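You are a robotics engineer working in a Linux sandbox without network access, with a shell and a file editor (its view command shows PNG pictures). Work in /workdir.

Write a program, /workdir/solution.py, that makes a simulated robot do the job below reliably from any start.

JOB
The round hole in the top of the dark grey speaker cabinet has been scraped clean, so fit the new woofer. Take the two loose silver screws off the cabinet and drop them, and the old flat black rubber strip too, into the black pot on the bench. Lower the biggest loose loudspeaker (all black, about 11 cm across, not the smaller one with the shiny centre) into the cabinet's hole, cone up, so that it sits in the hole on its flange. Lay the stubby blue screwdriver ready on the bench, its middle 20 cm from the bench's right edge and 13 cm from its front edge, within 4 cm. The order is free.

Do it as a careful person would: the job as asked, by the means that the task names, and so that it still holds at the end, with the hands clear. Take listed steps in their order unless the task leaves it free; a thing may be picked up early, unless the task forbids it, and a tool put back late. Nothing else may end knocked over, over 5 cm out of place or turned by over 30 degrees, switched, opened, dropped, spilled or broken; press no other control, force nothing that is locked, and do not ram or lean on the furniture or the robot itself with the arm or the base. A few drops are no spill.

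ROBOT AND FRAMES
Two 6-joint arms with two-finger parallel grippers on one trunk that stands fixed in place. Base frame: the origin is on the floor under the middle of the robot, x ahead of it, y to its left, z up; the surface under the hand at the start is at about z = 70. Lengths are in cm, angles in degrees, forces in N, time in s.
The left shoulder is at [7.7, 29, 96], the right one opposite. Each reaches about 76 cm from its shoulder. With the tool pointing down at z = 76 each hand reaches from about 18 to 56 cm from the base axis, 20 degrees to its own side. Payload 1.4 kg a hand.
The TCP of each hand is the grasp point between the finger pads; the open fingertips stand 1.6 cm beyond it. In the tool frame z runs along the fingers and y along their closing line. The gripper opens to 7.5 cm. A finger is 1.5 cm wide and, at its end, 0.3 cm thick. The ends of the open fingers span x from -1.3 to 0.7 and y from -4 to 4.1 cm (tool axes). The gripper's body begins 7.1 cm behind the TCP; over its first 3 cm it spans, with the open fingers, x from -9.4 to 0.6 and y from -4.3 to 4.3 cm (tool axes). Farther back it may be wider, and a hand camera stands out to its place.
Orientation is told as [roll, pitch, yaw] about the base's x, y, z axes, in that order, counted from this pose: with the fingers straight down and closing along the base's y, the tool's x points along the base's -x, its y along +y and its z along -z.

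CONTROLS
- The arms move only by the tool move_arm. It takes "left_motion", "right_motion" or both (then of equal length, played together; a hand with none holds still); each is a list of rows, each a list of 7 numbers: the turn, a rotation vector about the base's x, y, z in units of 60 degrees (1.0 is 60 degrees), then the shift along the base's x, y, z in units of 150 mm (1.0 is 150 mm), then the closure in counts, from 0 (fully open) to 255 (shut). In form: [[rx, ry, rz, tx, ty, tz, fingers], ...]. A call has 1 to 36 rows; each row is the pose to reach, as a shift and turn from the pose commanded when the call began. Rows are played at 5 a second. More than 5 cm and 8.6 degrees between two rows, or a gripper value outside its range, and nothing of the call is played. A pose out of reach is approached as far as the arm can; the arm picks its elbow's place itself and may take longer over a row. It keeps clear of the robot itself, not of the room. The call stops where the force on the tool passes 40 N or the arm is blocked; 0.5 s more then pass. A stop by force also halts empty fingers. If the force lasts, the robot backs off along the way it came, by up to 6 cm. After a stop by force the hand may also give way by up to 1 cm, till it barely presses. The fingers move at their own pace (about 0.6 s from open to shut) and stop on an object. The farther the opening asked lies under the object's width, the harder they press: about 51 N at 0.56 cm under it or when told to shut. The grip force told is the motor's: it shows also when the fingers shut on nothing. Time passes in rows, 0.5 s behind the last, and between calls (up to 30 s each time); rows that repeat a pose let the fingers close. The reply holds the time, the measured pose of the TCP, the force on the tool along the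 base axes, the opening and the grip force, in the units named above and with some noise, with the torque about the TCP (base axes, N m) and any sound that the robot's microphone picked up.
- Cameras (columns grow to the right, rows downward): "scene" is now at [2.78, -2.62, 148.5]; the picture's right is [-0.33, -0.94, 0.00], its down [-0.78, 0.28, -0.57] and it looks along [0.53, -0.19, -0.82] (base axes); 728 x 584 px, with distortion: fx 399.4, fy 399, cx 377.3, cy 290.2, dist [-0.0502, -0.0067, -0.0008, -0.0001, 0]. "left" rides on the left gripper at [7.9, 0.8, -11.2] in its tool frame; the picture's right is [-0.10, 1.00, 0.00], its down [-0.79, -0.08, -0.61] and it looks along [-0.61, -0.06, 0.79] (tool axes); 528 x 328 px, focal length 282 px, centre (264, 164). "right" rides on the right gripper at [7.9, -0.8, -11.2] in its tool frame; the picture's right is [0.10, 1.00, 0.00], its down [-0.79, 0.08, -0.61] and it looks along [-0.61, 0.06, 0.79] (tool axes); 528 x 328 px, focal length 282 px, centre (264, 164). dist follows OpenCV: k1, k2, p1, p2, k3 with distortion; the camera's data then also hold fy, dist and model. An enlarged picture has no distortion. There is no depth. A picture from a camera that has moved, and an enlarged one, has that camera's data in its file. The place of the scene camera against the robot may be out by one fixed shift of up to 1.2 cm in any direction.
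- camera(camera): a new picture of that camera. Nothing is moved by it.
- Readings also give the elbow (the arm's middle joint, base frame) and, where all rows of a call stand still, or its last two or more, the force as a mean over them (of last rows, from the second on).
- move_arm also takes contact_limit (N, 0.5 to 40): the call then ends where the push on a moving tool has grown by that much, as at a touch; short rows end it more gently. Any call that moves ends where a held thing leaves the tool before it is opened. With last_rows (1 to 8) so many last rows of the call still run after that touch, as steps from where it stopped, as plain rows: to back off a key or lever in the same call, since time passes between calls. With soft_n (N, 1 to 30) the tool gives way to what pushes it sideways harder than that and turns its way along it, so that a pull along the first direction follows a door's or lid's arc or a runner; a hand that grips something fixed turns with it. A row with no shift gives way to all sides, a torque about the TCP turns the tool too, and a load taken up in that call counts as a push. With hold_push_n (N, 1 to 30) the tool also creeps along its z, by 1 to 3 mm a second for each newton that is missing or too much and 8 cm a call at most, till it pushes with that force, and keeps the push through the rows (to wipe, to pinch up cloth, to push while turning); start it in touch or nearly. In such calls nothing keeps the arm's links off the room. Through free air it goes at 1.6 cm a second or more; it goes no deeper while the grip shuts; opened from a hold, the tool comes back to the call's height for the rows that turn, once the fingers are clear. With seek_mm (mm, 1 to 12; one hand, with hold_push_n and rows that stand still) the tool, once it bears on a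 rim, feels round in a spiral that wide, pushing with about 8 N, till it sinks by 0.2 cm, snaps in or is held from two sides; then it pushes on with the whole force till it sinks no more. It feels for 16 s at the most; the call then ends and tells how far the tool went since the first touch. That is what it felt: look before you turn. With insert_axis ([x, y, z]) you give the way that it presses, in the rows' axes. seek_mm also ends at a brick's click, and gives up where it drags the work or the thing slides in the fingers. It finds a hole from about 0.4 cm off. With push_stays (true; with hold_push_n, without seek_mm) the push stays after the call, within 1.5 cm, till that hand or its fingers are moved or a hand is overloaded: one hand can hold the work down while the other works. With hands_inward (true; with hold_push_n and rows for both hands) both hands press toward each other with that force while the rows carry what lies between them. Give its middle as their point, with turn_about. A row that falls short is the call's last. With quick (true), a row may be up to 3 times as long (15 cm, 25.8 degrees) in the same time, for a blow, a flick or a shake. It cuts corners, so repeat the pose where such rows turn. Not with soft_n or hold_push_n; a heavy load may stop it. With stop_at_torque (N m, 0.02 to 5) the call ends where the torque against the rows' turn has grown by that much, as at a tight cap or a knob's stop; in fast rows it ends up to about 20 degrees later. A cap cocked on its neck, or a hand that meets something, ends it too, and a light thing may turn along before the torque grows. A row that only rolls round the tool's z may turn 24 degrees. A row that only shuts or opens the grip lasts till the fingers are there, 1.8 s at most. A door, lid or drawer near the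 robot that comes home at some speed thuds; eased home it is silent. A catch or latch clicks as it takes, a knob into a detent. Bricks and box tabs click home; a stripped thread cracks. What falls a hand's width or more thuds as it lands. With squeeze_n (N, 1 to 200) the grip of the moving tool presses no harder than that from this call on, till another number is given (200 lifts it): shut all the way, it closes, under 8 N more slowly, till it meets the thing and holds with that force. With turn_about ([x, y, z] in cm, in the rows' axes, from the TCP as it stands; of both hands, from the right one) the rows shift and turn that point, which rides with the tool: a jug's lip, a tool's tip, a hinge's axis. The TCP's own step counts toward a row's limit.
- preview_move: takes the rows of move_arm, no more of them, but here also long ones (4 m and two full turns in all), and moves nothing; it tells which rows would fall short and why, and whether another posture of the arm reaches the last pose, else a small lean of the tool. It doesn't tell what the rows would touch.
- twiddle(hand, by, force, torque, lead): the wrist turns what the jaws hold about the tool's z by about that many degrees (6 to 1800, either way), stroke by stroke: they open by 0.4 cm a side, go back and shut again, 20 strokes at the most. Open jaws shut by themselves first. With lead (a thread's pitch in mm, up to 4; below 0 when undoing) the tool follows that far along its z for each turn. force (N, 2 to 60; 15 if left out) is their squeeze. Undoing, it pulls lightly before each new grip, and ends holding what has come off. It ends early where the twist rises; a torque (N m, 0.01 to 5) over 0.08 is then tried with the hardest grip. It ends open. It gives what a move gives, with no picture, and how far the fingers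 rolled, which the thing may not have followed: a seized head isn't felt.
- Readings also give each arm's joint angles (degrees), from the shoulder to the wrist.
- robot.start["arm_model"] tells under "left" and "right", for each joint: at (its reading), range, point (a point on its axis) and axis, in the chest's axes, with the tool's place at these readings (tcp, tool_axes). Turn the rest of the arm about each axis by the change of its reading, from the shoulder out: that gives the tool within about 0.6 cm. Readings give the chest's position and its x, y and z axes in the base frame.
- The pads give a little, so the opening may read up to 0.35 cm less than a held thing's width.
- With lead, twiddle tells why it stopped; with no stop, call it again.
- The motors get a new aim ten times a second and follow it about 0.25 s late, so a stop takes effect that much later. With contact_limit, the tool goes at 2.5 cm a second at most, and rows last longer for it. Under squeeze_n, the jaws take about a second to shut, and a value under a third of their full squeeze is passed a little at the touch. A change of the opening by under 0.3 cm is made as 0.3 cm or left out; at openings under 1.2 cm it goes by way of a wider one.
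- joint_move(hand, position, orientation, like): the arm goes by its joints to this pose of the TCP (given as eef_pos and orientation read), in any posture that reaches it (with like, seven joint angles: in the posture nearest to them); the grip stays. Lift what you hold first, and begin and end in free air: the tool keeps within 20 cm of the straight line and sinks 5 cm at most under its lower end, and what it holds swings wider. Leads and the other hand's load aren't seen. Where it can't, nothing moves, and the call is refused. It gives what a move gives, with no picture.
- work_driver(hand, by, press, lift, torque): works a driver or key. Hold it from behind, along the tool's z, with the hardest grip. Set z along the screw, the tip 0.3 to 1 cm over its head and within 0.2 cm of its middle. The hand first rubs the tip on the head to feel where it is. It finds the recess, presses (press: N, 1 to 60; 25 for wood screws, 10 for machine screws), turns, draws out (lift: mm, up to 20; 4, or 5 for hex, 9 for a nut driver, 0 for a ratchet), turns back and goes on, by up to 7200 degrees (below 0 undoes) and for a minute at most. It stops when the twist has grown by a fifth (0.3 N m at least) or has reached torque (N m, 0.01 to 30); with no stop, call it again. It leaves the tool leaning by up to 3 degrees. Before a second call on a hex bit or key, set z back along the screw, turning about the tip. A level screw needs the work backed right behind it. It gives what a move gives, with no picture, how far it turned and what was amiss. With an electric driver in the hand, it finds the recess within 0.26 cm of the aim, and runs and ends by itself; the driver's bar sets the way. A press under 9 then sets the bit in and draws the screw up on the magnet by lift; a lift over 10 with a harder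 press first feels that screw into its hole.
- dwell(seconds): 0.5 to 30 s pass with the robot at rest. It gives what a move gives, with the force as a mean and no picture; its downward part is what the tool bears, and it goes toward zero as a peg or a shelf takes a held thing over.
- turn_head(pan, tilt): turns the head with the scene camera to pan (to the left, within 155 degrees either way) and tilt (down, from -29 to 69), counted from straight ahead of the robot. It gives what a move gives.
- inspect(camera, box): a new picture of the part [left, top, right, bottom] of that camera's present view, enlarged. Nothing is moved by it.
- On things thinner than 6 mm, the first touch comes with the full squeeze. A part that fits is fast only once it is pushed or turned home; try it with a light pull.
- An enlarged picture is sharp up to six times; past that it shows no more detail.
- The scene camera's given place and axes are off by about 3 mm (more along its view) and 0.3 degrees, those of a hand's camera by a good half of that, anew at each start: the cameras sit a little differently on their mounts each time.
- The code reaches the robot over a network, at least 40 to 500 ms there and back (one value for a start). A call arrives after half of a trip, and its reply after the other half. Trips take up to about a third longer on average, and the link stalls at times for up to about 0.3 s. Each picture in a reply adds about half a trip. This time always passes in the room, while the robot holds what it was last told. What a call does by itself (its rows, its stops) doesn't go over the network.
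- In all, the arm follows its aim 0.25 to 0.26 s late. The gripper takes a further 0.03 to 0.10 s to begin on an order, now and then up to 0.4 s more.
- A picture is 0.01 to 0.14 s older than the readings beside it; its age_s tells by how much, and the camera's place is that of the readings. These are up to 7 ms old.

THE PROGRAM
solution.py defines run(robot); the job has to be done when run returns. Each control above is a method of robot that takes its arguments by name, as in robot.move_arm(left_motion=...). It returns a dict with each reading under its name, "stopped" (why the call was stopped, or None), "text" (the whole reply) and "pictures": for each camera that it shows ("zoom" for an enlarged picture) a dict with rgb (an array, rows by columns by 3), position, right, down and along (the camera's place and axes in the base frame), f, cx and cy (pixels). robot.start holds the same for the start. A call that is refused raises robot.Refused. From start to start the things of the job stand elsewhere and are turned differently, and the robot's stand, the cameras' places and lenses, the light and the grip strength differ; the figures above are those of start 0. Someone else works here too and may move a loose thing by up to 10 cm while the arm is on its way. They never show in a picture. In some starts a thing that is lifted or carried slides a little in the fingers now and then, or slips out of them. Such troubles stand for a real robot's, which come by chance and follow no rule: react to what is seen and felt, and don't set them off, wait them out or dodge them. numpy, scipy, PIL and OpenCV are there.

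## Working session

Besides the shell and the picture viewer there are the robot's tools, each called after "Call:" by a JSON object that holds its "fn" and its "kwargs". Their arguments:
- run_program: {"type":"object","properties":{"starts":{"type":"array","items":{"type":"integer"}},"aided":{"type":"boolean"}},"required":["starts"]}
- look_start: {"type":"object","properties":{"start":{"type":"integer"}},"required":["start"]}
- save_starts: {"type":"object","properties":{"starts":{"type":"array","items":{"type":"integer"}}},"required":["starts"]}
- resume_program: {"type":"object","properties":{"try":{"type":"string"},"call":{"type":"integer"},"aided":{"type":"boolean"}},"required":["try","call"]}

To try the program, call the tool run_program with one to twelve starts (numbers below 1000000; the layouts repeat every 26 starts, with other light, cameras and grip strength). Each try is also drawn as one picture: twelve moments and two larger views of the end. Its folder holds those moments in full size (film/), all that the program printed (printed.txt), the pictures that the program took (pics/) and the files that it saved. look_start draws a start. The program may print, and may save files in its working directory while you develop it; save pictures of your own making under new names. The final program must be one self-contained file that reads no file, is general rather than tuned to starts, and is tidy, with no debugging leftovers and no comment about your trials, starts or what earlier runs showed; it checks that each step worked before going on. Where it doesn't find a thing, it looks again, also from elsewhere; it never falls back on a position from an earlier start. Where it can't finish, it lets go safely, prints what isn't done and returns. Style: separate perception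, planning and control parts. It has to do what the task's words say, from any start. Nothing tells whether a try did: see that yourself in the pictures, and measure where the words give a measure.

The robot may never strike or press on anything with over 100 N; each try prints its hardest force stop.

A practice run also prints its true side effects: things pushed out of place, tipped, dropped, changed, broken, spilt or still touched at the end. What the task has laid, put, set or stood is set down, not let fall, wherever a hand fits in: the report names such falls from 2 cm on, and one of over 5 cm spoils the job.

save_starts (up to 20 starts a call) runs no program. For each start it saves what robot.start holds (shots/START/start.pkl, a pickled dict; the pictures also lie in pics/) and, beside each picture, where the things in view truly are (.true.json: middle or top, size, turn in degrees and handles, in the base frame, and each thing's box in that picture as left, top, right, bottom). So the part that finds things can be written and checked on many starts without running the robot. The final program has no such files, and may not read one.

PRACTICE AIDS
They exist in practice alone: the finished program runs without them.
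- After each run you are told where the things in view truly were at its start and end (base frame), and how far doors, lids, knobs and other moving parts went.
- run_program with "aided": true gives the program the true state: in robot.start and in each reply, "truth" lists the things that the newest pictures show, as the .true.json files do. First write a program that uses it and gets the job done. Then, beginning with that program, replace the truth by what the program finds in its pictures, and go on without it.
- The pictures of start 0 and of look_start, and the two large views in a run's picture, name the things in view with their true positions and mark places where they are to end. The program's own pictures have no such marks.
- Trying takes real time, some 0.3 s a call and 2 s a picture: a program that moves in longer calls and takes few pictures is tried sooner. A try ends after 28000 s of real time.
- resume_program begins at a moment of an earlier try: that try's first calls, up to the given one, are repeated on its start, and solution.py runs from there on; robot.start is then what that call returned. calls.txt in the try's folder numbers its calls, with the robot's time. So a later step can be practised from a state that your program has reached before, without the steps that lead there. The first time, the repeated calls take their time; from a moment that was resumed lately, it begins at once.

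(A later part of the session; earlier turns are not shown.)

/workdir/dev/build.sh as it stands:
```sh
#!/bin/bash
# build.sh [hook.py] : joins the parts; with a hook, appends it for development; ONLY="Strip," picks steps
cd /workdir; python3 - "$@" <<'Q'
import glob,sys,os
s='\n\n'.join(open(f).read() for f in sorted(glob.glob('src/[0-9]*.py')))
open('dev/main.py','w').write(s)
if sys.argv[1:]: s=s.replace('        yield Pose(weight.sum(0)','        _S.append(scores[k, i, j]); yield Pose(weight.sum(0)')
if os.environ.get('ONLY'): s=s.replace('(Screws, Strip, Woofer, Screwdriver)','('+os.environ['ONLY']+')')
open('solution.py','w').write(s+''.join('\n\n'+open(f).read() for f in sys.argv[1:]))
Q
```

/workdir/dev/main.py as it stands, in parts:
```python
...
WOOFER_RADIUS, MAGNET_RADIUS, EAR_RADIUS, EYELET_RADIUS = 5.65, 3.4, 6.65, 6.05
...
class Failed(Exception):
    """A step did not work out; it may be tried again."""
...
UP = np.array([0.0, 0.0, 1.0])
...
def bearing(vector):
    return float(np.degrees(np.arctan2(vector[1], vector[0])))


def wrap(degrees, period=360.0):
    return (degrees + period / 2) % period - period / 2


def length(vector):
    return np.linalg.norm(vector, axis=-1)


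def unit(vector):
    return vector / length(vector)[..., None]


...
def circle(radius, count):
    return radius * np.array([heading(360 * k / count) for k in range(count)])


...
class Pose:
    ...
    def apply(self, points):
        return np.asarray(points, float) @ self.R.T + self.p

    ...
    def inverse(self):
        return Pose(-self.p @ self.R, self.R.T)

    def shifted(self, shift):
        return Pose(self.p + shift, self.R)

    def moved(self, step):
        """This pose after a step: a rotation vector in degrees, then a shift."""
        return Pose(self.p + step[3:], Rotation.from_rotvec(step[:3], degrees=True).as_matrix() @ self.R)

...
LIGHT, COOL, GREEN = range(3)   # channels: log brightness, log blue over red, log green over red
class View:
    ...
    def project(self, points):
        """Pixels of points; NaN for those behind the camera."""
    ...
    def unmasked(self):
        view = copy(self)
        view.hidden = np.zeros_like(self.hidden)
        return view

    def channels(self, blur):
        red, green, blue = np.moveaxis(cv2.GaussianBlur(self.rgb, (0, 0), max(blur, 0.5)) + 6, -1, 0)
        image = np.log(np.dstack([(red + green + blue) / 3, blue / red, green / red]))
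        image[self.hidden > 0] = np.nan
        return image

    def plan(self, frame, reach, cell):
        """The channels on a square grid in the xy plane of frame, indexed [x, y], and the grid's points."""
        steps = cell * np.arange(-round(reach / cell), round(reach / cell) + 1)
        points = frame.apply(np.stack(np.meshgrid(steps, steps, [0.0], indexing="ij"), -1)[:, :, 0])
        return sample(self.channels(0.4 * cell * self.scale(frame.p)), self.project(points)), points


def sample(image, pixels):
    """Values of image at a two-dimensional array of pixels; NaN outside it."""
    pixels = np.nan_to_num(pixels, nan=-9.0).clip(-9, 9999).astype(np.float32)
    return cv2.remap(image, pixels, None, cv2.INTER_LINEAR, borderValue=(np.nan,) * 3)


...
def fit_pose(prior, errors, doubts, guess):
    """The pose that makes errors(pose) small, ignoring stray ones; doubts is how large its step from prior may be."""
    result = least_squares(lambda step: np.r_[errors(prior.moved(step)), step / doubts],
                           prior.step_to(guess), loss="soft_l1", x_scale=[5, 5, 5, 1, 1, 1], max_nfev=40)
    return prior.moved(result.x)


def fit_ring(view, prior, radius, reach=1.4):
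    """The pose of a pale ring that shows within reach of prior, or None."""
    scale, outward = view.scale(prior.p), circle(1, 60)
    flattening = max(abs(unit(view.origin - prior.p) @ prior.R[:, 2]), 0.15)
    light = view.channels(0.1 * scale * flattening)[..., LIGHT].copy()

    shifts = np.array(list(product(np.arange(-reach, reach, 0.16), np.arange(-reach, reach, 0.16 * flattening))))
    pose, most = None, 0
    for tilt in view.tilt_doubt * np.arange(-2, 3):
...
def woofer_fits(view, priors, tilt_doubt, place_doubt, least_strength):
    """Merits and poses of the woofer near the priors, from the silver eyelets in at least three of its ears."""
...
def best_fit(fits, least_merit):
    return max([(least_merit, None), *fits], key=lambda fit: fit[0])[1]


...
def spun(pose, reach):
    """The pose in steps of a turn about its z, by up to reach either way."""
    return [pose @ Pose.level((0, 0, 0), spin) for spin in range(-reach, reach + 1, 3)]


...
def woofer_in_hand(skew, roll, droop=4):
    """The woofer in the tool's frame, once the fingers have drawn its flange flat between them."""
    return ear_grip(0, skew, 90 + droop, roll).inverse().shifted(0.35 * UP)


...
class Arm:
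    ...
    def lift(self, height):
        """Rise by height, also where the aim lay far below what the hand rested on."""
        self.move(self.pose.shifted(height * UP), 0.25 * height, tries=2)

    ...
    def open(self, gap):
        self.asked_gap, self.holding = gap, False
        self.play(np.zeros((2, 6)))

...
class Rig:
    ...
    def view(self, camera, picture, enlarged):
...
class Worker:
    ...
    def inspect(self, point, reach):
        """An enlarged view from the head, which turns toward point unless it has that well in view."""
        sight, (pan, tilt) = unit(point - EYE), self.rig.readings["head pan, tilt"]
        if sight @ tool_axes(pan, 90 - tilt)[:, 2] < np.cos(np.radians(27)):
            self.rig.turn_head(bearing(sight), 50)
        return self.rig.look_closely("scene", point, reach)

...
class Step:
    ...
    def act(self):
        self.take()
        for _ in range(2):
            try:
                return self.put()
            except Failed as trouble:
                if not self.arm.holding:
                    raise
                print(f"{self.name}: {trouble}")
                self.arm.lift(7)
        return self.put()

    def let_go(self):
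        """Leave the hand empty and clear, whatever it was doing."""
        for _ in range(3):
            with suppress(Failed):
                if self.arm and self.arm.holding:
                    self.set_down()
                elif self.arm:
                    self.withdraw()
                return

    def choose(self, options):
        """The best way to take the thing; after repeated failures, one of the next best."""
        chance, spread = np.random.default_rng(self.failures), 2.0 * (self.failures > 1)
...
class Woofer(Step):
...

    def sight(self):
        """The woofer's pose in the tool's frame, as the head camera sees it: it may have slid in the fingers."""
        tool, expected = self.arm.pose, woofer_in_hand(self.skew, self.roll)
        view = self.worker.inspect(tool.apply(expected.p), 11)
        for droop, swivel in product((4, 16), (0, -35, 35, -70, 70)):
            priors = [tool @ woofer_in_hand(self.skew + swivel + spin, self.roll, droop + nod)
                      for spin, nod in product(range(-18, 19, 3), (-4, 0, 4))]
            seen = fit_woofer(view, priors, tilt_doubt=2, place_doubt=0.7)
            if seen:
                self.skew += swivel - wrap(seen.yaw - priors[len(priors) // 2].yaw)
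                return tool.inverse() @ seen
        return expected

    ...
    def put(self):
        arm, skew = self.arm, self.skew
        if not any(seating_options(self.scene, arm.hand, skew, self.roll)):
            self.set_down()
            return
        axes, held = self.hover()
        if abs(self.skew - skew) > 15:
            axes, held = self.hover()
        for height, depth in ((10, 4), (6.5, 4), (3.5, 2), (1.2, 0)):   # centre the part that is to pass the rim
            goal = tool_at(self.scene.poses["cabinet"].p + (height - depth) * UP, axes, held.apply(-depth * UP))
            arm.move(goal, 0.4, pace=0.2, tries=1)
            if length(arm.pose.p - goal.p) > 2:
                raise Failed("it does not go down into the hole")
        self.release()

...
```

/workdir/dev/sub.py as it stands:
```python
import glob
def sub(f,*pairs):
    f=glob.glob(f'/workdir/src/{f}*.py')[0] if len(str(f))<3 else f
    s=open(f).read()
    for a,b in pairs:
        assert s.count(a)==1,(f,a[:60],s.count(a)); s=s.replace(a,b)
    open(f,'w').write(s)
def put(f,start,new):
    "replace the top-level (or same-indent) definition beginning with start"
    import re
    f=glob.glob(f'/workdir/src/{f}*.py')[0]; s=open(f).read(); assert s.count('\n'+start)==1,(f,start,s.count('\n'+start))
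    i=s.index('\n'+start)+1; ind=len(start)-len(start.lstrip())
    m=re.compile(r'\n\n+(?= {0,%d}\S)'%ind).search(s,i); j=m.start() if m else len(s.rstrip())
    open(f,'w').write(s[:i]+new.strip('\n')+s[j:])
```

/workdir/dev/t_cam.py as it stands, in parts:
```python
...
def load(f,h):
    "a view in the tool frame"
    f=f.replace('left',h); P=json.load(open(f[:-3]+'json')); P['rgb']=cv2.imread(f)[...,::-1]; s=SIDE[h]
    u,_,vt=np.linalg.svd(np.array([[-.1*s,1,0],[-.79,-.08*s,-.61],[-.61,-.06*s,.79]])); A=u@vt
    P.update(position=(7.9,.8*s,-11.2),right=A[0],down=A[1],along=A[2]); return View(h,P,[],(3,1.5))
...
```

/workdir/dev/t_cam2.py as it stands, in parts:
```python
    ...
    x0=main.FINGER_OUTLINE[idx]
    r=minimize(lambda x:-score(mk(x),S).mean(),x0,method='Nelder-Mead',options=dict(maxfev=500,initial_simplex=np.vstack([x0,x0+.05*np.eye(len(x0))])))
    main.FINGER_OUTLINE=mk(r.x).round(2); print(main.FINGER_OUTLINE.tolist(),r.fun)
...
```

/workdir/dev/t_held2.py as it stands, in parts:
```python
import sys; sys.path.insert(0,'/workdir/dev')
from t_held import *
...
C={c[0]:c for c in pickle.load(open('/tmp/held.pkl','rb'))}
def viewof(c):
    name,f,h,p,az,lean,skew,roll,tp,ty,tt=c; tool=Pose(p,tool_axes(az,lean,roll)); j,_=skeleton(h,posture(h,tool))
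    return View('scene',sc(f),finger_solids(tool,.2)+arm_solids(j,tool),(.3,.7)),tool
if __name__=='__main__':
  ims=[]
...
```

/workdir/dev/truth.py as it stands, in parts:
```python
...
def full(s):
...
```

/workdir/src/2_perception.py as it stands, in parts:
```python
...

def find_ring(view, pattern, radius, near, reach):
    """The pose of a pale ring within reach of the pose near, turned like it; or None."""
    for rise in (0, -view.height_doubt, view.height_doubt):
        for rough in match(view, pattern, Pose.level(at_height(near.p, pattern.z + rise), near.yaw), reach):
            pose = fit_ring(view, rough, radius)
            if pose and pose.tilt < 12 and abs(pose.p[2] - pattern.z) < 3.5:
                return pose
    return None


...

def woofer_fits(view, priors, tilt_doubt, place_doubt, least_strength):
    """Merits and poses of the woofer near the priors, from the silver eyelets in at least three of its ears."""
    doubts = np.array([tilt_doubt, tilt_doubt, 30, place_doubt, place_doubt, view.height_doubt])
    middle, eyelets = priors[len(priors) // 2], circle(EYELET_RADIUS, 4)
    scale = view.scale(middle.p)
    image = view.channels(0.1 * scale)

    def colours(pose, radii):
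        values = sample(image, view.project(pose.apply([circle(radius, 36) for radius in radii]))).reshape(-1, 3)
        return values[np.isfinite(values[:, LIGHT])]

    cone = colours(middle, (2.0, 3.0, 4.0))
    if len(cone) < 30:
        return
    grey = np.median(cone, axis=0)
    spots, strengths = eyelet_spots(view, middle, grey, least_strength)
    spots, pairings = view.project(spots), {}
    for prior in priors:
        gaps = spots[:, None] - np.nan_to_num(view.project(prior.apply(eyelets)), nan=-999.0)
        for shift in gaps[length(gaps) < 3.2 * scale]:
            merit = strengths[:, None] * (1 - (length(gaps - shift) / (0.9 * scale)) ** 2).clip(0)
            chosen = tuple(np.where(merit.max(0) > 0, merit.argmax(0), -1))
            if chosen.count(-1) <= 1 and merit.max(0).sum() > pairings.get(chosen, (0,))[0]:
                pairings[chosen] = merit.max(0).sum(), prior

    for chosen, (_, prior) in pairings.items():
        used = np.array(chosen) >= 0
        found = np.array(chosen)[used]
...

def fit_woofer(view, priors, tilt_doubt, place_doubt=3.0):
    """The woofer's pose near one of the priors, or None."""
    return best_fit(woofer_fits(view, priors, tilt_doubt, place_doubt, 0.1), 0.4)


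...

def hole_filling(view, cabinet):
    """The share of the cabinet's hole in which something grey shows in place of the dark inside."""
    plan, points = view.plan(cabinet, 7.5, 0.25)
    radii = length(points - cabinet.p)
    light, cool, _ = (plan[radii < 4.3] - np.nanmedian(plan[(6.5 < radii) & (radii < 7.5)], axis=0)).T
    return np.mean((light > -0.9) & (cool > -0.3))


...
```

View /tmp/h.png

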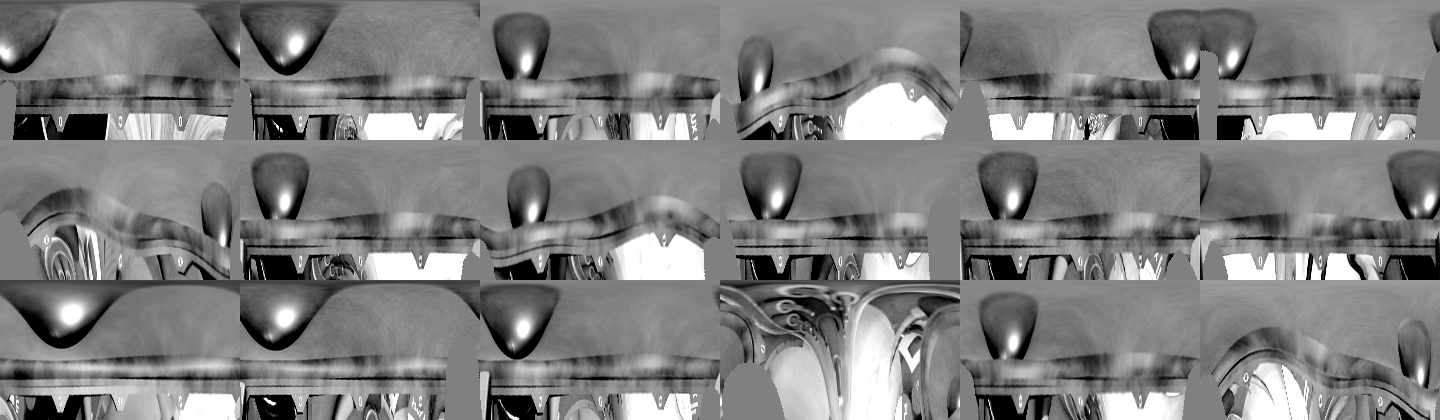

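```bash
cd /workdir; cat > dev/t_held4.py <<'Q'
import sys; sys.path.insert(0,'/workdir/dev')
from t_held2 import *
from scipy.optimize import minimize
A=dict(e=.25,w=.5,d=.03,g=1.,pl=.01); A.update(eval('dict('+(sys.argv[1] if sys.argv[1:] else '')+')'))
def fit_flange(view, prior, reach):
    scale, outward = view.scale(prior.p), circle(1, 72)
    grey = np.nanmedian(view.plan(prior, 3, 0.2)[0], axis=(0, 1))
    def support(image, pose, shifts, width):
        cone, inner, outer = (sample(image, view.project(pose.apply(r * outward)) + scale * shifts[:, None]) for r in (4.4, WOOFER_RADIUS - width, WOOFER_RADIUS + width))
        strange = sum(np.tanh(length((part - grey) * (1, 5, 5)) ** 2) for part in (cone, inner))
        return np.nan_to_num(np.tanh(length(outer - inner) / A['e']) - A['g']*strange, nan=0.2).mean(1)
    image = view.channels(0.08 * scale)
    shifts = np.array(list(product(np.arange(-reach, reach, 0.25), np.arange(-reach, reach, 0.25)*.6)))
    rough=[]
    for tilt in product(range(-24, 25, 6), repeat=2):
        tilted = prior.moved(np.r_[tilt, 0, 0, 0, 0])
        s = support(image, tilted, shifts, 0.35)
        rough.append((s.max(), tilted.shifted(shifts[s.argmax()] @ view.axes[:2])))
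    m,pose=max(rough,key=lambda x:x[0])
    def at(x): return pose.moved(np.r_[10*x[:2],0,x[2:]*(1,1,5)@view.axes])
    for width in (.25,.12):
        image = view.channels(0.3*width * scale)
        r=minimize(lambda x:-support(image,at(x),np.zeros((1,2)),width)[0]+A['pl']*(at(x).p[2]-prior.p[2])**2,np.zeros(5),method='Nelder-Mead',options=dict(initial_simplex=np.r_[np.zeros((1,5)),.3*np.eye(5)],xatol=.01,fatol=1e-3))
        pose=at(r.x)
    return m,-r.fun,pose
def new(c):
    v,tool=viewof(c); t=time.time(); r=fit_flange(v,tool@woofer_in_hand(c[6],c[7],10),6); return (*r,time.time()-t)
def report(R):
    E={n:r[2].apply((0,0,-2.4))-C[n][8] for n,r in R.items()}; e=np.array(list(E.values()))
    far=sorted(E,key=lambda n:-length(E[n][:2]))[:9]
    print('far',*[f'{n} {E[n].round(1)} {R[n][0]:.2f}/{R[n][1]:.2f};' for n in far]); ok=length(e[:,:2])<2; print(ok.sum(),e[ok].mean(0),e[ok].std(0),'t',np.mean([r[3] for r in R.values()]).round(1),'merit',np.percentile([r[1] for r in R.values()],[0,5,25,50]),'tilt err',np.percentile([R[n][2].tilt-C[n][10] for n in R],[5,25,50,75,95]))
    ims=[]
    for n in far:
        v,_=viewof(C[n]); im=(255*(v.rgb[...,::-1]/255)**.6).astype(np.uint8).copy(); im[v.hidden>0]//=2
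        for u in v.project(R[n][2].apply(circle(WOOFER_RADIUS,48))): cv2.circle(im,tuple(map(int,u)),2,(0,0,255),-1)
        cv2.putText(im,n+f' t{C[n][10]}',(4,18),0,.7,(0,255,255),2); ims.append(cv2.resize(im,(400,320),interpolation=cv2.INTER_AREA))
    cv2.imwrite('/tmp/h.png',np.vstack([np.hstack(ims[k:k+3]) for k in range(0,len(ims),3)]))
if __name__=='__main__':
    R=dict(zip(C,Pool().map(new,list(C.values())))); report(R); pickle.dump(R,open('/tmp/held_new.pkl','wb'))
Q
python3 dev/t_held4.py 2>&1 | tail -5
```

```text
far 032/110:135 [-3.5  0.   1.4] 0.62/0.45; 049/189:185 [-2.9 -0.6  0.3] 0.59/0.46; 047/185:20 [-2.9  0.4  1. ] 0.48/0.45; 052/318:147 [-2.9  0.5  1.2] 0.58/0.47; 036/136:116 [-2.7 -1.   1.4] 0.59/0.48; 049/188:126 [-2.7 -0.   1.8] 0.65/0.55; 046/175:136 [-2.7  0.   0.7] 0.64/0.58; 052/315:110 [-2.5  0.3  0.7] 0.67/0.58; 050/172:127 [-2.3 -1.1  0.9] 0.51/0.38;
68 [-0.53  0.07 -0.08] [0.8  0.64 0.61] t 4.8 merit [-0.08  0.4   0.5   0.58] tilt err [-0.89 -0.14  0.29  1.51  4.3 ]
```

View /tmp/h.png

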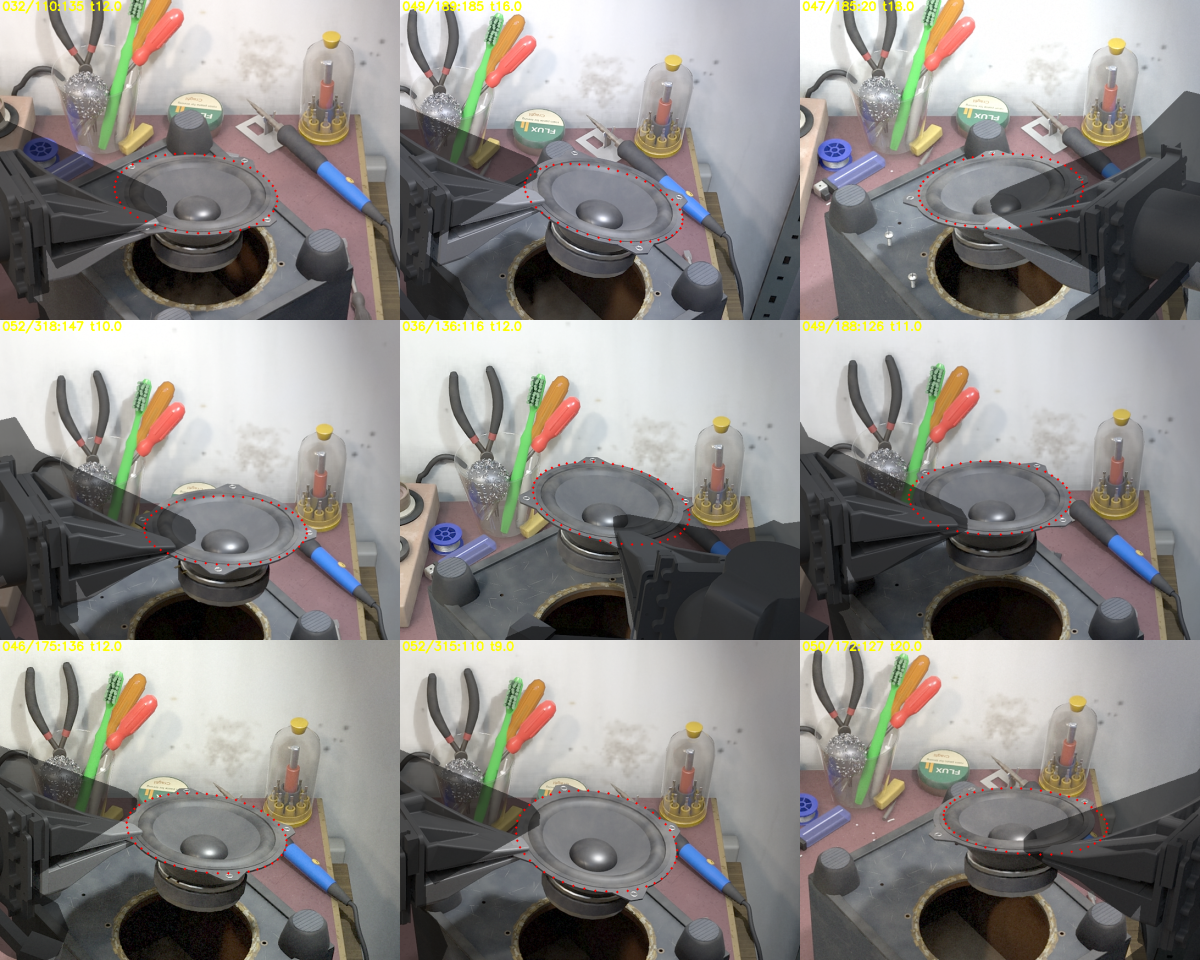

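```bash
cd /workdir; python3 - <<'Q'
import sys; sys.path.insert(0,'dev')
from sub import *
put('2','def fit_ring','''
def trace_circle(view, marks, pose, radius, window):
    """A function that tells by how much a circle misses the clearest marks within window of the one at pose.

    marks(at) rates places, given a function for the pixels so much farther out than they are.
    """
    outward, offsets = circle(1, 60), np.arange(-window, window + 0.01, 0.05)

    def at(farther):
        return view.project(pose.apply(outward[:, None] * (radius + offsets + farther)[:, None]))

    rating = np.nan_to_num(marks(at))
    seen = rating.max(1) > 0.12
    weight = (rating - 0.5 * rating.max(1, keepdims=True)).clip(0)[seen]
    found = (np.nan_to_num(at(0)[seen]) * weight[..., None]).sum(1) / weight.sum(1, keepdims=True)
    line = view.project(pose.apply(radius * outward))
    normals = unit(np.roll(line, 1, 0) - np.roll(line, -1, 0))[seen, ::-1] * (1, -1)

    def errors(trial):
        misses = view.project(trial.apply(radius * outward[seen])) - found
        return np.nan_to_num((misses * normals).sum(1) / max(0.07 * view.scale(pose.p), 0.55), nan=9.0)

    return errors


def fit_circle(view, marks, prior, guess, radius, windows, doubts):
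    """The pose of a circle that is traced in ever narrower windows, or None if too little of it shows."""
    pose = guess
    for window in windows:
        errors = trace_circle(view, marks, pose, radius, window)
        pose = fit_pose(prior, errors, doubts, pose)
    hits = abs(errors(pose)) < 1.3
    return pose if hits.sum() >= max(22, 0.7 * len(hits)) else None


def fit_ring(view, prior, radius, reach=1.4):
    """The pose of a pale ring that shows within reach of prior, or None."""
    scale = view.scale(prior.p)
    flattening = max(abs(unit(view.origin - prior.p) @ prior.R[:, 2]), 0.15)
    light = view.channels(0.1 * scale * flattening)[..., LIGHT].copy()

    shifts = np.array(list(product(np.arange(-reach, reach, 0.16), np.arange(-reach, reach, 0.16 * flattening))))
    guess, most = None, 0
    for tilt in view.tilt_doubt * np.arange(-2, 3):
        tilted = prior.moved(np.r_[tilt * unit(np.cross(UP, view.origin - prior.p)), 0, 0, 0])
        inner, middle, outer = (sample(light, view.project(tilted.apply(circle(r, 60))) + scale * shifts[:, None])
                                for r in (radius - 0.8, radius, radius + 0.8))
        support = np.nan_to_num(np.tanh((middle - np.maximum(inner, outer)) / 0.3)).clip(0).sum(1)
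        if support.max() >= most:
            guess, most = tilted.shifted(shifts[support.argmax()] @ view.axes[:2]), support.max()

    def ridge(at):
        return sample(light, at(0)) - np.maximum(sample(light, at(-0.5)), sample(light, at(0.5)))

    doubts = view.tilt_doubt, view.tilt_doubt, 0.01, 5, 5, view.height_doubt
    return fit_circle(view, ridge, prior, guess, radius, (1.0, 0.6, 0.4), doubts)


def fit_flange(view, prior, reach):
    """The pose of a held woofer within reach of prior, from where the grey of its flange ends; or None."""
    scale = view.scale(prior.p)
    image, grey = view.channels(0.04 * scale), np.nanmedian(view.unmasked().plan(prior, 3, 0.2)[0], axis=(0, 1))
    strange = np.tanh(length((image - grey) * np.float32((1, 5, 5))) ** 2)

    shifts = np.array(list(product(np.arange(-reach, reach, 0.3), repeat=2))) * (1, 0.6)
    guess, most = None, 0.3
    for tilt in product(range(-24, 25, 6), repeat=2):
        tilted = prior.moved(np.r_[tilt, 0, 0, 0, 0])
        cone, inner, outer = (view.project(tilted.apply(circle(WOOFER_RADIUS + out, 60))) + scale * shifts[:, None]
                              for out in (-1.25, -0.35, 0.35))
        contrast = np.tanh(length(sample(image, outer) - sample(image, inner)) / 0.25)
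        support = np.nan_to_num(contrast - sample(strange, cone) - sample(strange, inner), nan=0.2).mean(1)
        if support.max() > most:
            guess, most = tilted.shifted(shifts[support.argmax()] @ view.axes[:2]), support.max()

    def step(at):
        return length(np.exp(sample(image, at(0.08)) - grey) - np.exp(sample(image, at(-0.08)) - grey))

    return guess and fit_circle(view, step, prior, guess, WOOFER_RADIUS, (0.4, 0.3, 0.2), (20, 20, 0.01, 5, 5, 5))
''')
s=open('dev/t_held4.py').read(); i=s.index('from scipy'); j=s.index('def new')
s=s[:i]+s[j:]; s=s.replace("return (*r,time.time()-t)","return 0,0,r,time.time()-t").replace("def report(R):","def report(R):\n    print('none',[n for n in R if not R[n][2]]); R={n:r for n,r in R.items() if r[2]}")
open('dev/t_held4.py','w').write(s)
Q
bash dev/build.sh dev/hook.py; python3 dev/t_held4.py 2>&1 | tail -5
```

```text
none ['047/198:26', '049/183:210', '049/236:125', '049/262:415']
far 052/318:159 [-5.9  0.9  3.4] 0.00/0.00; 036/136:116 [-5.2 -0.9  3.3] 0.00/0.00; 050/172:127 [-4.3 -0.5  2.8] 0.00/0.00; 052/317:125 [ 4.1 -0.3 -2.8] 0.00/0.00; 050/154:89 [ 3.6  0.1 -2.8] 0.00/0.00; 046/175:136 [-3.3  0.1  1.3] 0.00/0.00; 036/134:134 [-2.9  0.7  1.5] 0.00/0.00; 049/191:185 [-2.7 -0.2  0.9] 0.00/0.00; 032/110:135 [-2.6 -0.1  0.4] 0.00/0.00;
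56 [-0.76  0.15  0.09] [0.83 0.67 0.91] t 1.8 merit [0. 0. 0. 0.] tilt err [-1.54 -0.31  0.2   0.61  3.  ]
```

View /tmp/h.png

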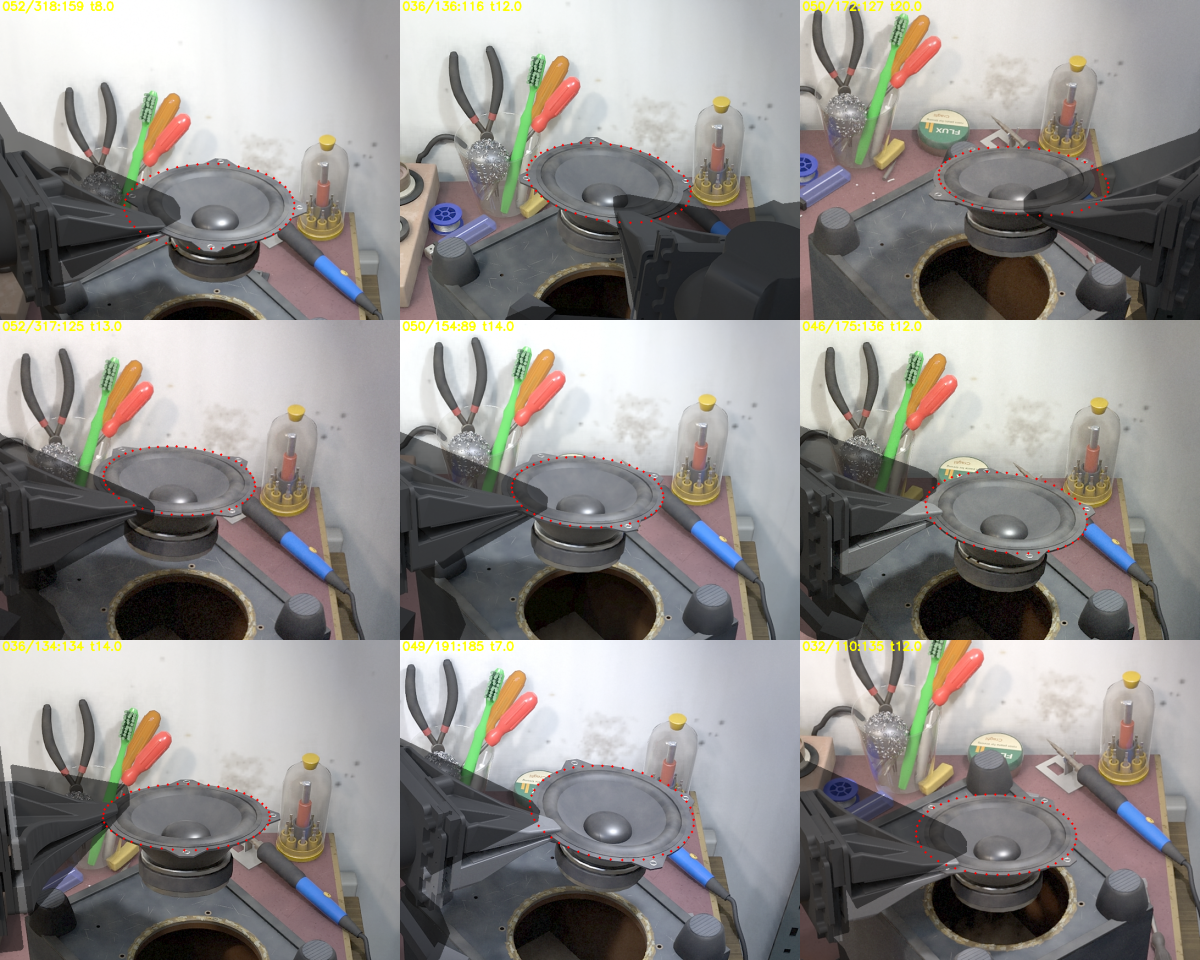

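```bash
cd /workdir; cat > dev/t_held5.py <<'Q'
import sys; sys.path.insert(0,'/workdir/dev')
from t_held4 import *
def rough(view, prior, reach):
    scale = view.scale(prior.p)
    image, grey = view.channels(0.06 * scale), np.nanmedian(view.unmasked().plan(prior, 3, 0.2)[0], axis=(0, 1))
    strange = np.tanh(length((image - grey) * np.float32((1, 5, 5))) ** 2)
    pose=prior
    for turn_step, step, count in ((6, .3, 4), (2, .06, 2)):
      shifts = step*np.array(list(product(range(-5*count,5*count+1), repeat=2))) * (1, 0.6)
      F=[]
      for tilt in product(turn_step*np.arange(-count, count+1), repeat=2):
        tilted = pose.moved(np.r_[tilt, 0, 0, 0, 0])
        cone, inner, outer = (view.project(tilted.apply(circle(WOOFER_RADIUS + out, 60))) + scale * shifts[:, None] for out in (-1.25, -.05-step, .05+step))
        contrast = np.tanh(length(sample(image, outer) - sample(image, inner)) / 0.25)
        support = np.nan_to_num(contrast - sample(strange, cone) - sample(strange, inner), nan=0.2).mean(1)
        F.append((support.max(),tilted.shifted(shifts[support.argmax()] @ view.axes[:2])))
      m,pose=max(F,key=lambda x:x[0])
    return m,pose
def one(c):
    v,tool=viewof(c); prior=tool@woofer_in_hand(c[6],c[7],10); m,r=rough(v,prior,6)
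    F=[(mm,w,length(v.project(w.p)-v.project(r.p))/v.scale(r.p)) for mm,w in woofer_fits(v,spun(r,45),2,3,0.05)]
    return m,r,F,prior,v.origin
if __name__=='__main__':
    R=dict(zip(C,Pool().map(one,list(C.values())))); pickle.dump(R,open('/tmp/held_r.pkl','wb'))
Q
time python3 dev/t_held5.py 2>&1 | tail -5
cat > /tmp/a.py <<'Q'
import sys; sys.path.insert(0,'/workdir/dev')
from t_held4 import *
R=pickle.load(open('/tmp/held_r.pkl','rb'))
print('merits',np.sort([r[0] for r in R.values()])[:10])
err=lambda n,w:w.apply((0,0,-2.4))-C[n][8]
def st(t,E): e=np.array(list(E.values())); print(t,len(e),e.mean(0),e.std(0),np.percentile(length(e[:,:2]),[50,90,100]),[(n,E[n].round(1).tolist()) for n in sorted(E,key=lambda n:-length(E[n][:2]))[:3]])
G={n:r for n,r in R.items() if r[0]>.2}
st('prior',{n:err(n,r[3]) for n,r in G.items()}); st('rough',{n:err(n,r[1]) for n,r in G.items()})
for lim in (.4,.7):
  B={n:best_fit([(m,w) for m,w,d in r[2] if d<lim],0.2) for n,r in G.items()}
  st('eye',{n:err(n,w) for n,w in B.items() if w}); print([n for n in B if not B[n]])
for wz in (1,.5,.3):
  E={}
  for n,(m,r,F,p,o) in G.items():
    u=unit(r.p-o); W=np.array([1,1,wz])**2; t=((p.p-.5*UP-r.p)*W)@u/((u*W)@u); E[n]=err(n,r.shifted(t*u))
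  st(f'wz{wz}',E)
Q
python3 /tmp/a.py
```

```text
merits [-0.1   0.28  0.33  0.37  0.39  0.39  0.39  0.42  0.42  0.42]
prior 81 [-0.54  0.4   0.32] [1.02 0.75 0.89] [1.2  2.23 3.16] [('049/236:122', [-3.0, -1.1, -0.1]), ('052/321:117', [0.4, 2.9, 0.1]), ('047/198:26', [-1.5, 2.4, -0.3])]
rough 81 [-0.79  0.09  0.02] [1.11 0.62 0.79] [1.15 2.35 3.06] [('036/136:116', [-2.9, -0.9, 1.5]), ('032/110:135', [-2.9, -0.0, 0.7]), ('046/175:136', [-2.6, 0.1, 0.7])]
eye 80 [-0.33  0.08 -0.27] [0.89 0.64 0.65] [0.95 1.49 4.17] [('036/134:134', [4.2, -0.0, -3.8]), ('040/144:135', [-2.0, 0.7, 0.4]), ('049/189:185', [-1.6, -0.9, -0.5])]
['049/262:415']
eye 80 [-0.37  0.08 -0.22] [0.77 0.65 0.53] [0.98 1.52 2.1 ] [('040/144:135', [-2.0, 0.7, 0.4]), ('049/189:185', [-1.6, -0.9, -0.5]), ('042/149:169', [-1.5, -0.9, 1.5])]
['049/262:415']
wz1 81 [-0.51  0.06 -0.2 ] [1.04 0.63 0.81] [1.17 1.88 2.67] [('036/136:116', [-2.5, -0.9, 1.2]), ('032/110:135', [-2.4, 0.0, 0.3]), ('032/115:140', [-2.0, 1.1, 0.9])]
wz0.5 81 [-0.52  0.06 -0.18] [1.01 0.64 0.96] [1.15 1.8  2.57] [('036/136:116', [-2.4, -0.9, 1.2]), ('032/115:140', [-2.3, 1.1, 1.1]), ('032/115:135', [-2.2, 1.1, 1.2])]
wz0.3 81 [-0.53  0.07 -0.17] [1.03 0.64 1.05] [1.13 1.89 2.65] [('032/115:140', [-2.4, 1.1, 1.2]), ('032/115:135', [-2.3, 1.1, 1.3]), ('036/136:116', [-2.4, -0.9, 1.1])]
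real	8m26.254s
user	15m9.503s
sys	0m4.107s
```

```bash
cd /workdir; python3 - <<'Q'
import sys; sys.path.insert(0,'dev')
from sub import *
s=open('src/2_perception.py').read(); i=s.index('def trace_circle'); j=s.index('def find_ring')
s=s[:i]+'''def fit_ring(view, prior, radius, reach=1.4):
    """The pose of a pale ring that shows within reach of prior, or None."""
    scale, outward = view.scale(prior.p), circle(1, 60)
    flattening = max(abs(unit(view.origin - prior.p) @ prior.R[:, 2]), 0.15)
    light = view.channels(0.1 * scale * flattening)[..., LIGHT].copy()

    shifts = np.array(list(product(np.arange(-reach, reach, 0.16), np.arange(-reach, reach, 0.16 * flattening))))
    pose, most = None, 0
    for tilt in view.tilt_doubt * np.arange(-2, 3):
        tilted = prior.moved(np.r_[tilt * unit(np.cross(UP, view.origin - prior.p)), 0, 0, 0])
        inner, middle, outer = (sample(light, view.project(tilted.apply(r * outward)) + scale * shifts[:, None])
                                for r in (radius - 0.8, radius, radius + 0.8))
        support = np.nan_to_num(np.tanh((middle - np.maximum(inner, outer)) / 0.3)).clip(0).sum(1)
        if support.max() >= most:
            pose, most = tilted.shifted(shifts[support.argmax()] @ view.axes[:2]), support.max()

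    for window in (1.0, 0.6, 0.4):
        offsets = np.arange(-window - 0.5, window + 0.51, 0.05)
        pixels = view.project(pose.apply(outward[:, None] * (radius + offsets)[:, None]))
        across = sample(light, pixels)
        ridge = np.nan_to_num(across[:, 10:-10] - np.maximum(across[:, :-20], across[:, 20:]))
        seen = ridge.max(1) > 0.12
        if seen.sum() < 22:
            return None
        weight = (ridge - 0.5 * ridge.max(1, keepdims=True)).clip(0)[seen]
        found = (np.nan_to_num(pixels[seen, 10:-10]) * weight[..., None]).sum(1) / weight.sum(1, keepdims=True)
        ring = view.project(pose.apply(radius * outward))
        normals = unit(np.roll(ring, 1, 0) - np.roll(ring, -1, 0))[seen, ::-1] * (1, -1)

        def errors(trial):
            misses = view.project(trial.apply(radius * outward[seen])) - found
            return np.nan_to_num((misses * normals).sum(1) / max(0.07 * scale, 0.55), nan=9.0)

        pose = fit_pose(prior, errors, (view.tilt_doubt, view.tilt_doubt, 0.01, 5, 5, view.height_doubt), pose)
    return pose if (abs(errors(pose)) < 1.3).sum() >= max(22, 0.7 * seen.sum()) else None


'''+s[j:]
open('src/2_perception.py','w').write(s)
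sub('2',('def woofer_fits(view, priors, tilt_doubt, place_doubt, least_strength):','def woofer_fits(view, priors, tilt_doubt, reach, least_strength):'),
('30, place_doubt, place_doubt, view','30, 3, 3, view'),('< 3.2 * scale','< reach * scale'),
('tilt_doubt, place_doubt=3.0):\n    """The woofer\'s pose near one of the priors, or None."""','tilt_doubt, reach=3.2):\n    """The woofer\'s pose if it shows within reach of one of the priors, or None."""'),('tilt_doubt, place_doubt, 0.1)','tilt_doubt, reach, 0.1)'),
('def hole_filling','''def fit_held_woofer(view, prior, reach):
    """The woofer's pose within reach of prior, roughly from where the grey of its flange ends; or None."""
    scale = view.scale(prior.p)
    image, grey = view.channels(0.06 * scale), np.nanmedian(view.unmasked().plan(prior, 3, 0.2)[0], axis=(0, 1))
    strange = np.tanh(length((image - grey) * np.float32((1, 5, 5))) ** 2)
    shifts = np.array(list(product(np.arange(-reach, reach, 0.3), repeat=2))) * (1, 0.6)

    def outline_fit(tilt):
        tilted = prior.moved(np.r_[tilt, 0, 0, 0, 0])
        cone, inner, outer = (view.project(tilted.apply(circle(WOOFER_RADIUS + out, 60))) + scale * shifts[:, None]
                              for out in (-1.25, -0.35, 0.35))
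        contrast = np.tanh(length(sample(image, outer) - sample(image, inner)) / 0.25)
        support = np.nan_to_num(contrast - sample(strange, cone) - sample(strange, inner), nan=0.2).mean(1)
        return support.max(), tilted.shifted(shifts[support.argmax()] @ view.axes[:2])

    rough = best_fit(map(outline_fit, product(range(-24, 25, 6), repeat=2)), 0.2)
    return rough and (fit_woofer(view, spun(rough, 45), tilt_doubt=3, reach=1.0) or rough)


def hole_filling'''))
s=open('dev/t_held4.py').read().replace('fit_flange','fit_held_woofer'); open('dev/t_held4.py','w').write(s)
Q
bash dev/build.sh dev/hook.py; python3 dev/t_held4.py 2>&1 | tail -5; git -C /workdir status >/dev/null 2>&1 || (which git && mkdir -p /workdir/dev/bak); cp -r src dev/bak_src_$(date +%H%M)
```

```text
none ['049/236:125']
far 040/140:109 [ 2.6 -1.6 -3.1] 0.00/0.00; 046/175:136 [-1.7 -0.  -0.1] 0.00/0.00; 036/138:150 [-1.2 -1.  -0.6] 0.00/0.00; 042/152:138 [-1.4 -0.6 -1.4] 0.00/0.00; 040/141:117 [-1.3 -0.9 -0.2] 0.00/0.00; 047/185:20 [-1.3  0.6 -0.4] 0.00/0.00; 046/177:111 [-1.4 -0.1 -0.2] 0.00/0.00; 046/210:149 [ 1.1  0.9 -0.1] 0.00/0.00; 036/137:161 [-0.9 -1.   0.2] 0.00/0.00;
80 [-0.41  0.09 -0.18] [0.63 0.64 0.42] t 2.9 merit [0. 0. 0. 0.] tilt err [-0.61 -0.3  -0.04  0.31  2.71]which: no git in (/usr/local/sbin:/usr/local/bin:/usr/sbin:/usr/bin:/sbin:/bin)
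```

```bash
cd /workdir; python3 - <<'Q'
import sys; sys.path.insert(0,'dev')
from sub import *
put('6','    def sight(self):','''
    def sight(self):
        """The woofer's pose in the tool's frame, as the head camera sees it: it may have swivelled in the fingers."""
        tool, expected = self.arm.pose, woofer_in_hand(self.skew, self.roll, droop=10)
        seen = fit_held_woofer(self.worker.inspect(tool.apply(expected.p), 11), tool @ expected, 6)
        if not seen:
            return expected
        skew = wrap(bearing(tool.R[:, 2]) - bearing(seen.p - tool.p))
        if abs(skew - self.skew) > 20:
            self.skew = round(skew)
        return tool.inverse() @ seen
''')
sub('6',('if abs(self.skew - skew) > 15:','if self.skew != skew:'),
('''        for _ in range(2):
            try:
                return self.put()
            except Failed as trouble:
                if not self.arm.holding:
                    raise
                print(f"{self.name}: {trouble}")
                self.arm.lift(7)
        return self.put()
''','''        for _ in range(3):
            try:
                return self.put()
            except Failed as trouble:
                if not self.arm.holding:
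                    raise
                print(f"{self.name}: {trouble}")
                self.arm.lift(7)
        raise Failed("it has to be taken anew")
'''))
Q
grep -c "TRUE.*subwoofer" runs/0[3-5]*/log.txt | grep -v ":0" | tr '\n' ' '; echo; grep -c "TRUE.* pot" runs/0[3-5]*/log.txt | grep -v ":0" | tr '\n' ' '; echo; ls runs/052_start318; cat dev/sl.sh; cat dev/rep.py | head -40
```

```text
runs/032_start106/log.txt:1 runs/032_start117/log.txt:1 runs/036_start131/log.txt:1 runs/036_start132/log.txt:1 runs/036_start134/log.txt:1 runs/040_start141/log.txt:1 runs/040_start146/log.txt:1 runs/042_start149/log.txt:1 runs/042_start154/log.txt:1 runs/045_start158/log.txt:1 runs/046_start210/log.txt:1 runs/049_start179/log.txt:1 runs/049_start182/log.txt:1 runs/049_start186/log.txt:1 runs/051_start236/log.txt:1 runs/052_start318/log.txt:4 
runs/032_start110/log.txt:1 runs/032_start111/log.txt:2 runs/036_start136/log.txt:1 runs/036_start137/log.txt:1 runs/042_start147/log.txt:2 runs/042_start149/log.txt:1 runs/046_start173/log.txt:1 runs/046_start175/log.txt:4 runs/049_start188/log.txt:1 runs/049_start189/log.txt:1 runs/049_start199/log.txt:1 runs/049_start236/log.txt:1 runs/049_start262/log.txt:1 runs/050_start183/log.txt:1 runs/052_start313/log.txt:1 runs/052_start318/log.txt:2 runs/052_start323/log.txt:1 runs/055_start319/log.txt:2 
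calls.txt
film
film.png
log.txt
pics
printed.txt
solution.py
#!/bin/bash
# sl.sh run pattern nth lines : short log
awk -v p="$2" -v n="${3:-1}" '$0~p{c++} c>=n' /workdir/runs/$1/log.txt | grep -v "fit_ring (scene\|find_ring\|find_on_bench\|confirm\|find_edge\|\] camera\|\] inspect\|turn_head\|plan_over\|plan look\|bench_yaw" | sed 's/  */ /g; s/\[ /[/g; s/ \]/]/g; s/hold_push_n insert_axis/T/; s/Worker.//' | cut -c1-${5:-130} | head -${4:-30}
import sys,glob,re; sys.path.insert(0,'/workdir/dev')
import numpy as np
from truth import full
np.set_printoptions(precision=1,suppress=True)
for d in sorted(glob.glob(f'/workdir/runs/{sys.argv[1]}_*'),key=lambda d:int(d.split('start')[1])):
    s=int(d.split('start')[1]); F=full(s); L=open(d+'/log.txt').read()
    g=re.findall(r'goal \[(.*?)\]',L); calls=re.findall(r'^   \[(\d+)\]',L,re.M)[-1]
    seq=''.join({'Screws':'s','Strip':'t','Woofer':'W','Screwdriver':'D'}[x] for x in re.findall(r'## Worker\.(\w+)\.take',L))
    print(s,f'L{s%26}',calls,seq,'true goal',F['goal'][:2],'est',g and "None" not in g[-1] and (np.array(g[-1].split(),float)-F['goal'])[:2],'hole',F['hole'][:2])
```

```bash
cd /workdir; cat > /tmp/b.py <<'Q'
import sys,glob,re; sys.path.insert(0,'/workdir/dev')
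import numpy as np
from truth import full
print(full(0).keys())
for d in sorted(glob.glob('runs/0[3-5]*')):
    try: L=open(d+'/log.txt').read()
    except: continue
    F=full(int(d.split('start')[1]))
    for key,pat in (('pot',' pot'),('cab','subwoofer')):
        m=re.search(r'TRUE.*'+pat+r'.*? \[(.*?)\]',L)
        k=[x for x in F if x.startswith(key)]
        if m:
            c=np.array(eval(m[1])); t=F[k[0]]; t=t['centre'] if isinstance(t,dict) else t
            e=np.linalg.norm((c[:2]-np.array(t)[:2]))
            if e>1: print(d[5:],key,e.round(1),re.findall(r'## Worker\.(\S+)',L[:m.start()])[-2:],end='; ')
Q
python3 /tmp/b.py; echo; bash dev/sl.sh 052_start318 "Strip.take" 1 42 150
```

```text
dict_keys(['yaw', 'hole', 'cab', 'screws', 'corner', 'goal', 'woofer', 'strip', 'driver', 'pot', 'f'])

## Strip.take
 plan reach it (11.10 (left <[0.69 -0.4 1.39] y-30 t150.0>))
 [72] l 2r [0. 0. 0.] -> [15.39 51.9 104.67] az68/23 F [0.6, -0.6, -2.0] gap 7.46 
 [73] l 36r [11. -32.05 -28.14] -> [26.52 20.05 76.92] az-82/30 F [0.6, 0.3, 0.8] gap 7.46 
 [75] l 2r [0. 0. 0.] -> [26.36 20.04 76.84] az-82/30 F [1.0, 1.5, 0.5] gap 3.76 
 [76] l 14r [3.03 -9.27 -3.19] -> [29.19 10.67 73.66] az-87/30 F [-1.5, 2.2, 2.0] gap 3.76 
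 [77] l 14r [0. 0. 0.] -> [29.19 10.63 72.44] az-87/30 F [-3.1, 3.8, 9.5] gap 3.74 T
 [78] l 2r [0. 0. 0.] -> [29.53 10.47 72.41] az-86/31 F [-2.8, 2.0, 6.5] gap 1.87 
 [79] l 14r [0. 0. 0.] -> [29.53 10.46 72.37] az-86/31 F [-2.4, 2.9, 10.1] gap 1.85 T
 [80] l 5r [0. 0. 0.] -> [29.86 10.4 72.65] az-85/31 F [1.3, -0.6, 0.5] gap 1.43 stopped in row 1 (left hand): the force on the tool passed its limit 
 !! Strip.take the left arm was stopped: stopped in row 1 (left hand): the force on the tool passed its limit at 40 N (the readings are from after the
## Step.let_go
 [81] l 2r [0. 0. 0.] -> [29.83 10.41 72.62] az-85/31 F [0.2, -0.2, 1.7] gap 2.44 
 [82] l 8r [0.38 -0.24 5.69] -> [29.81 10.35 77.76] az-85/31 F [0.8, 0.5, -3.1] gap 2.44 
## Strip.done
 [83] l 36r [-14.89 41.61 26.42] -> [15.18 51.75 104.22] az69/22 F [-0.2, 0.7, -1.6] gap 2.44 
 TRUE black rubber strip [28.8, 13.1, 70.1] -54.0 0
 fit_woofer (scene <[38.14 9.98 74.8] y0 t0.0> 0.30) -> <[38.3 10.13 74.46] y-42 t0.1>
## Strip.take
 plan reach it (10.39 (left <[2.28 -0. 1.58] y-0 t170.0>))
 [89] l 2r [0. 0. 0.] -> [15.08 51.79 104.38] az69/23 F [1.2, 0.9, 0.1] gap 7.48 
 [90] l 30r [10.68 -34.95 -25.88] -> [26.1 16.79 78.99] az-54/10 F [-0.6, 0.6, 1.9] gap 7.48 
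 [92] l 2r [0. 0. 0.] -> [26.03 16.74 78.94] az-55/10 F [-0.5, 0.3, 1.8] gap 3.96 
 [93] l 11r [2.7 -4.95 -5.04] -> [28.38 12.12 73.81] az-55/10 F [-1.5, 1.2, 1.2] gap 3.96 
 [94] l 14r [0. 0. 0.] -> [28.17 12.08 72.43] az-56/9 F [-4.0, 2.7, 7.6] gap 3.96 T
 [95] l 2r [0. 0. 0.] -> [28.52 11.81 72.09] az-53/10 F [-1.1, 0.2, 3.8] gap 1.96 
 [96] l 14r [0. 0. 0.] -> [28.53 11.84 71.95] az-53/10 F [-1.7, 1.6, 8.6] gap 1.96 T
 [97] l 5r [0. 0. 0.] -> [28.45 11.68 71.99] az-56/10 F [-0.8, -0.1, 9.3] gap 0.0 squeeze_n
 !! Strip.take the fingers shut to 0.0 cm
## Step.let_go
 [98] l 2r [0. 0. 0.] -> [28.39 11.62 71.96] az-57/10 F [-1.5, 1.6, 9.3] gap 1.01 
 [99] l 8r [0.23 -0.19 5.62] -> [28.36 11.85 76.27] az-56/10 F [-0.3, -0.3, -1.7] gap 0.99 
## Strip.done
 [100] l 33r [-13.64 40.26 27.73] -> [15.24 51.93 104.08] az70/22 F [1.6, -1.1, -3.6] gap 0.99 
 TRUE black rubber strip [28.8, 13.0, 70.1] -57.0 0
 fit_woofer (scene <[38.14 9.96 74.8] y0 t0.0> 0.30) -> <[38.31 10.11 74.49] y-42 t0.1>
## Strip.take
 plan reach it (10.49 (left <[2.28 -0. 1.58] y-0 t170.0>))
 [106] l 2r [0. 0. 0.] -> [15.24 51.94 104.12] az71/22 F [-0.6, 0.3, -1.7] gap 7.5 
 [107] l 31r [10.66 -35.12 -25.73] -> [26.03 16.83 78.96] az-56/10 F [1.1, 0.5, 1.5] gap 7.5 
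 [109] l 2r [0. 0. 0.] -> [25.84 16.77 78.78] az-58/10 F [1.2, -0.1, 0.7] gap 3.72 
 [110] l 11r [2.54 -4.79 -5.] -> [28.15 12.16 73.8] az-57/10 F [-3.4, 2.9, 2.4] gap 3.72 Traceback (most recent call last):
  File "/tmp/b.py", line 14, in <module>
    e=np.linalg.norm((c[:2]-np.array(t)[:2]))
                            ~~~~~~~~^^^
ValueError: setting an array element with a sequence. The requested array has an inhomogeneous shape after 1 dimensions. The detected shape was (2,) + inhomogeneous part.
```

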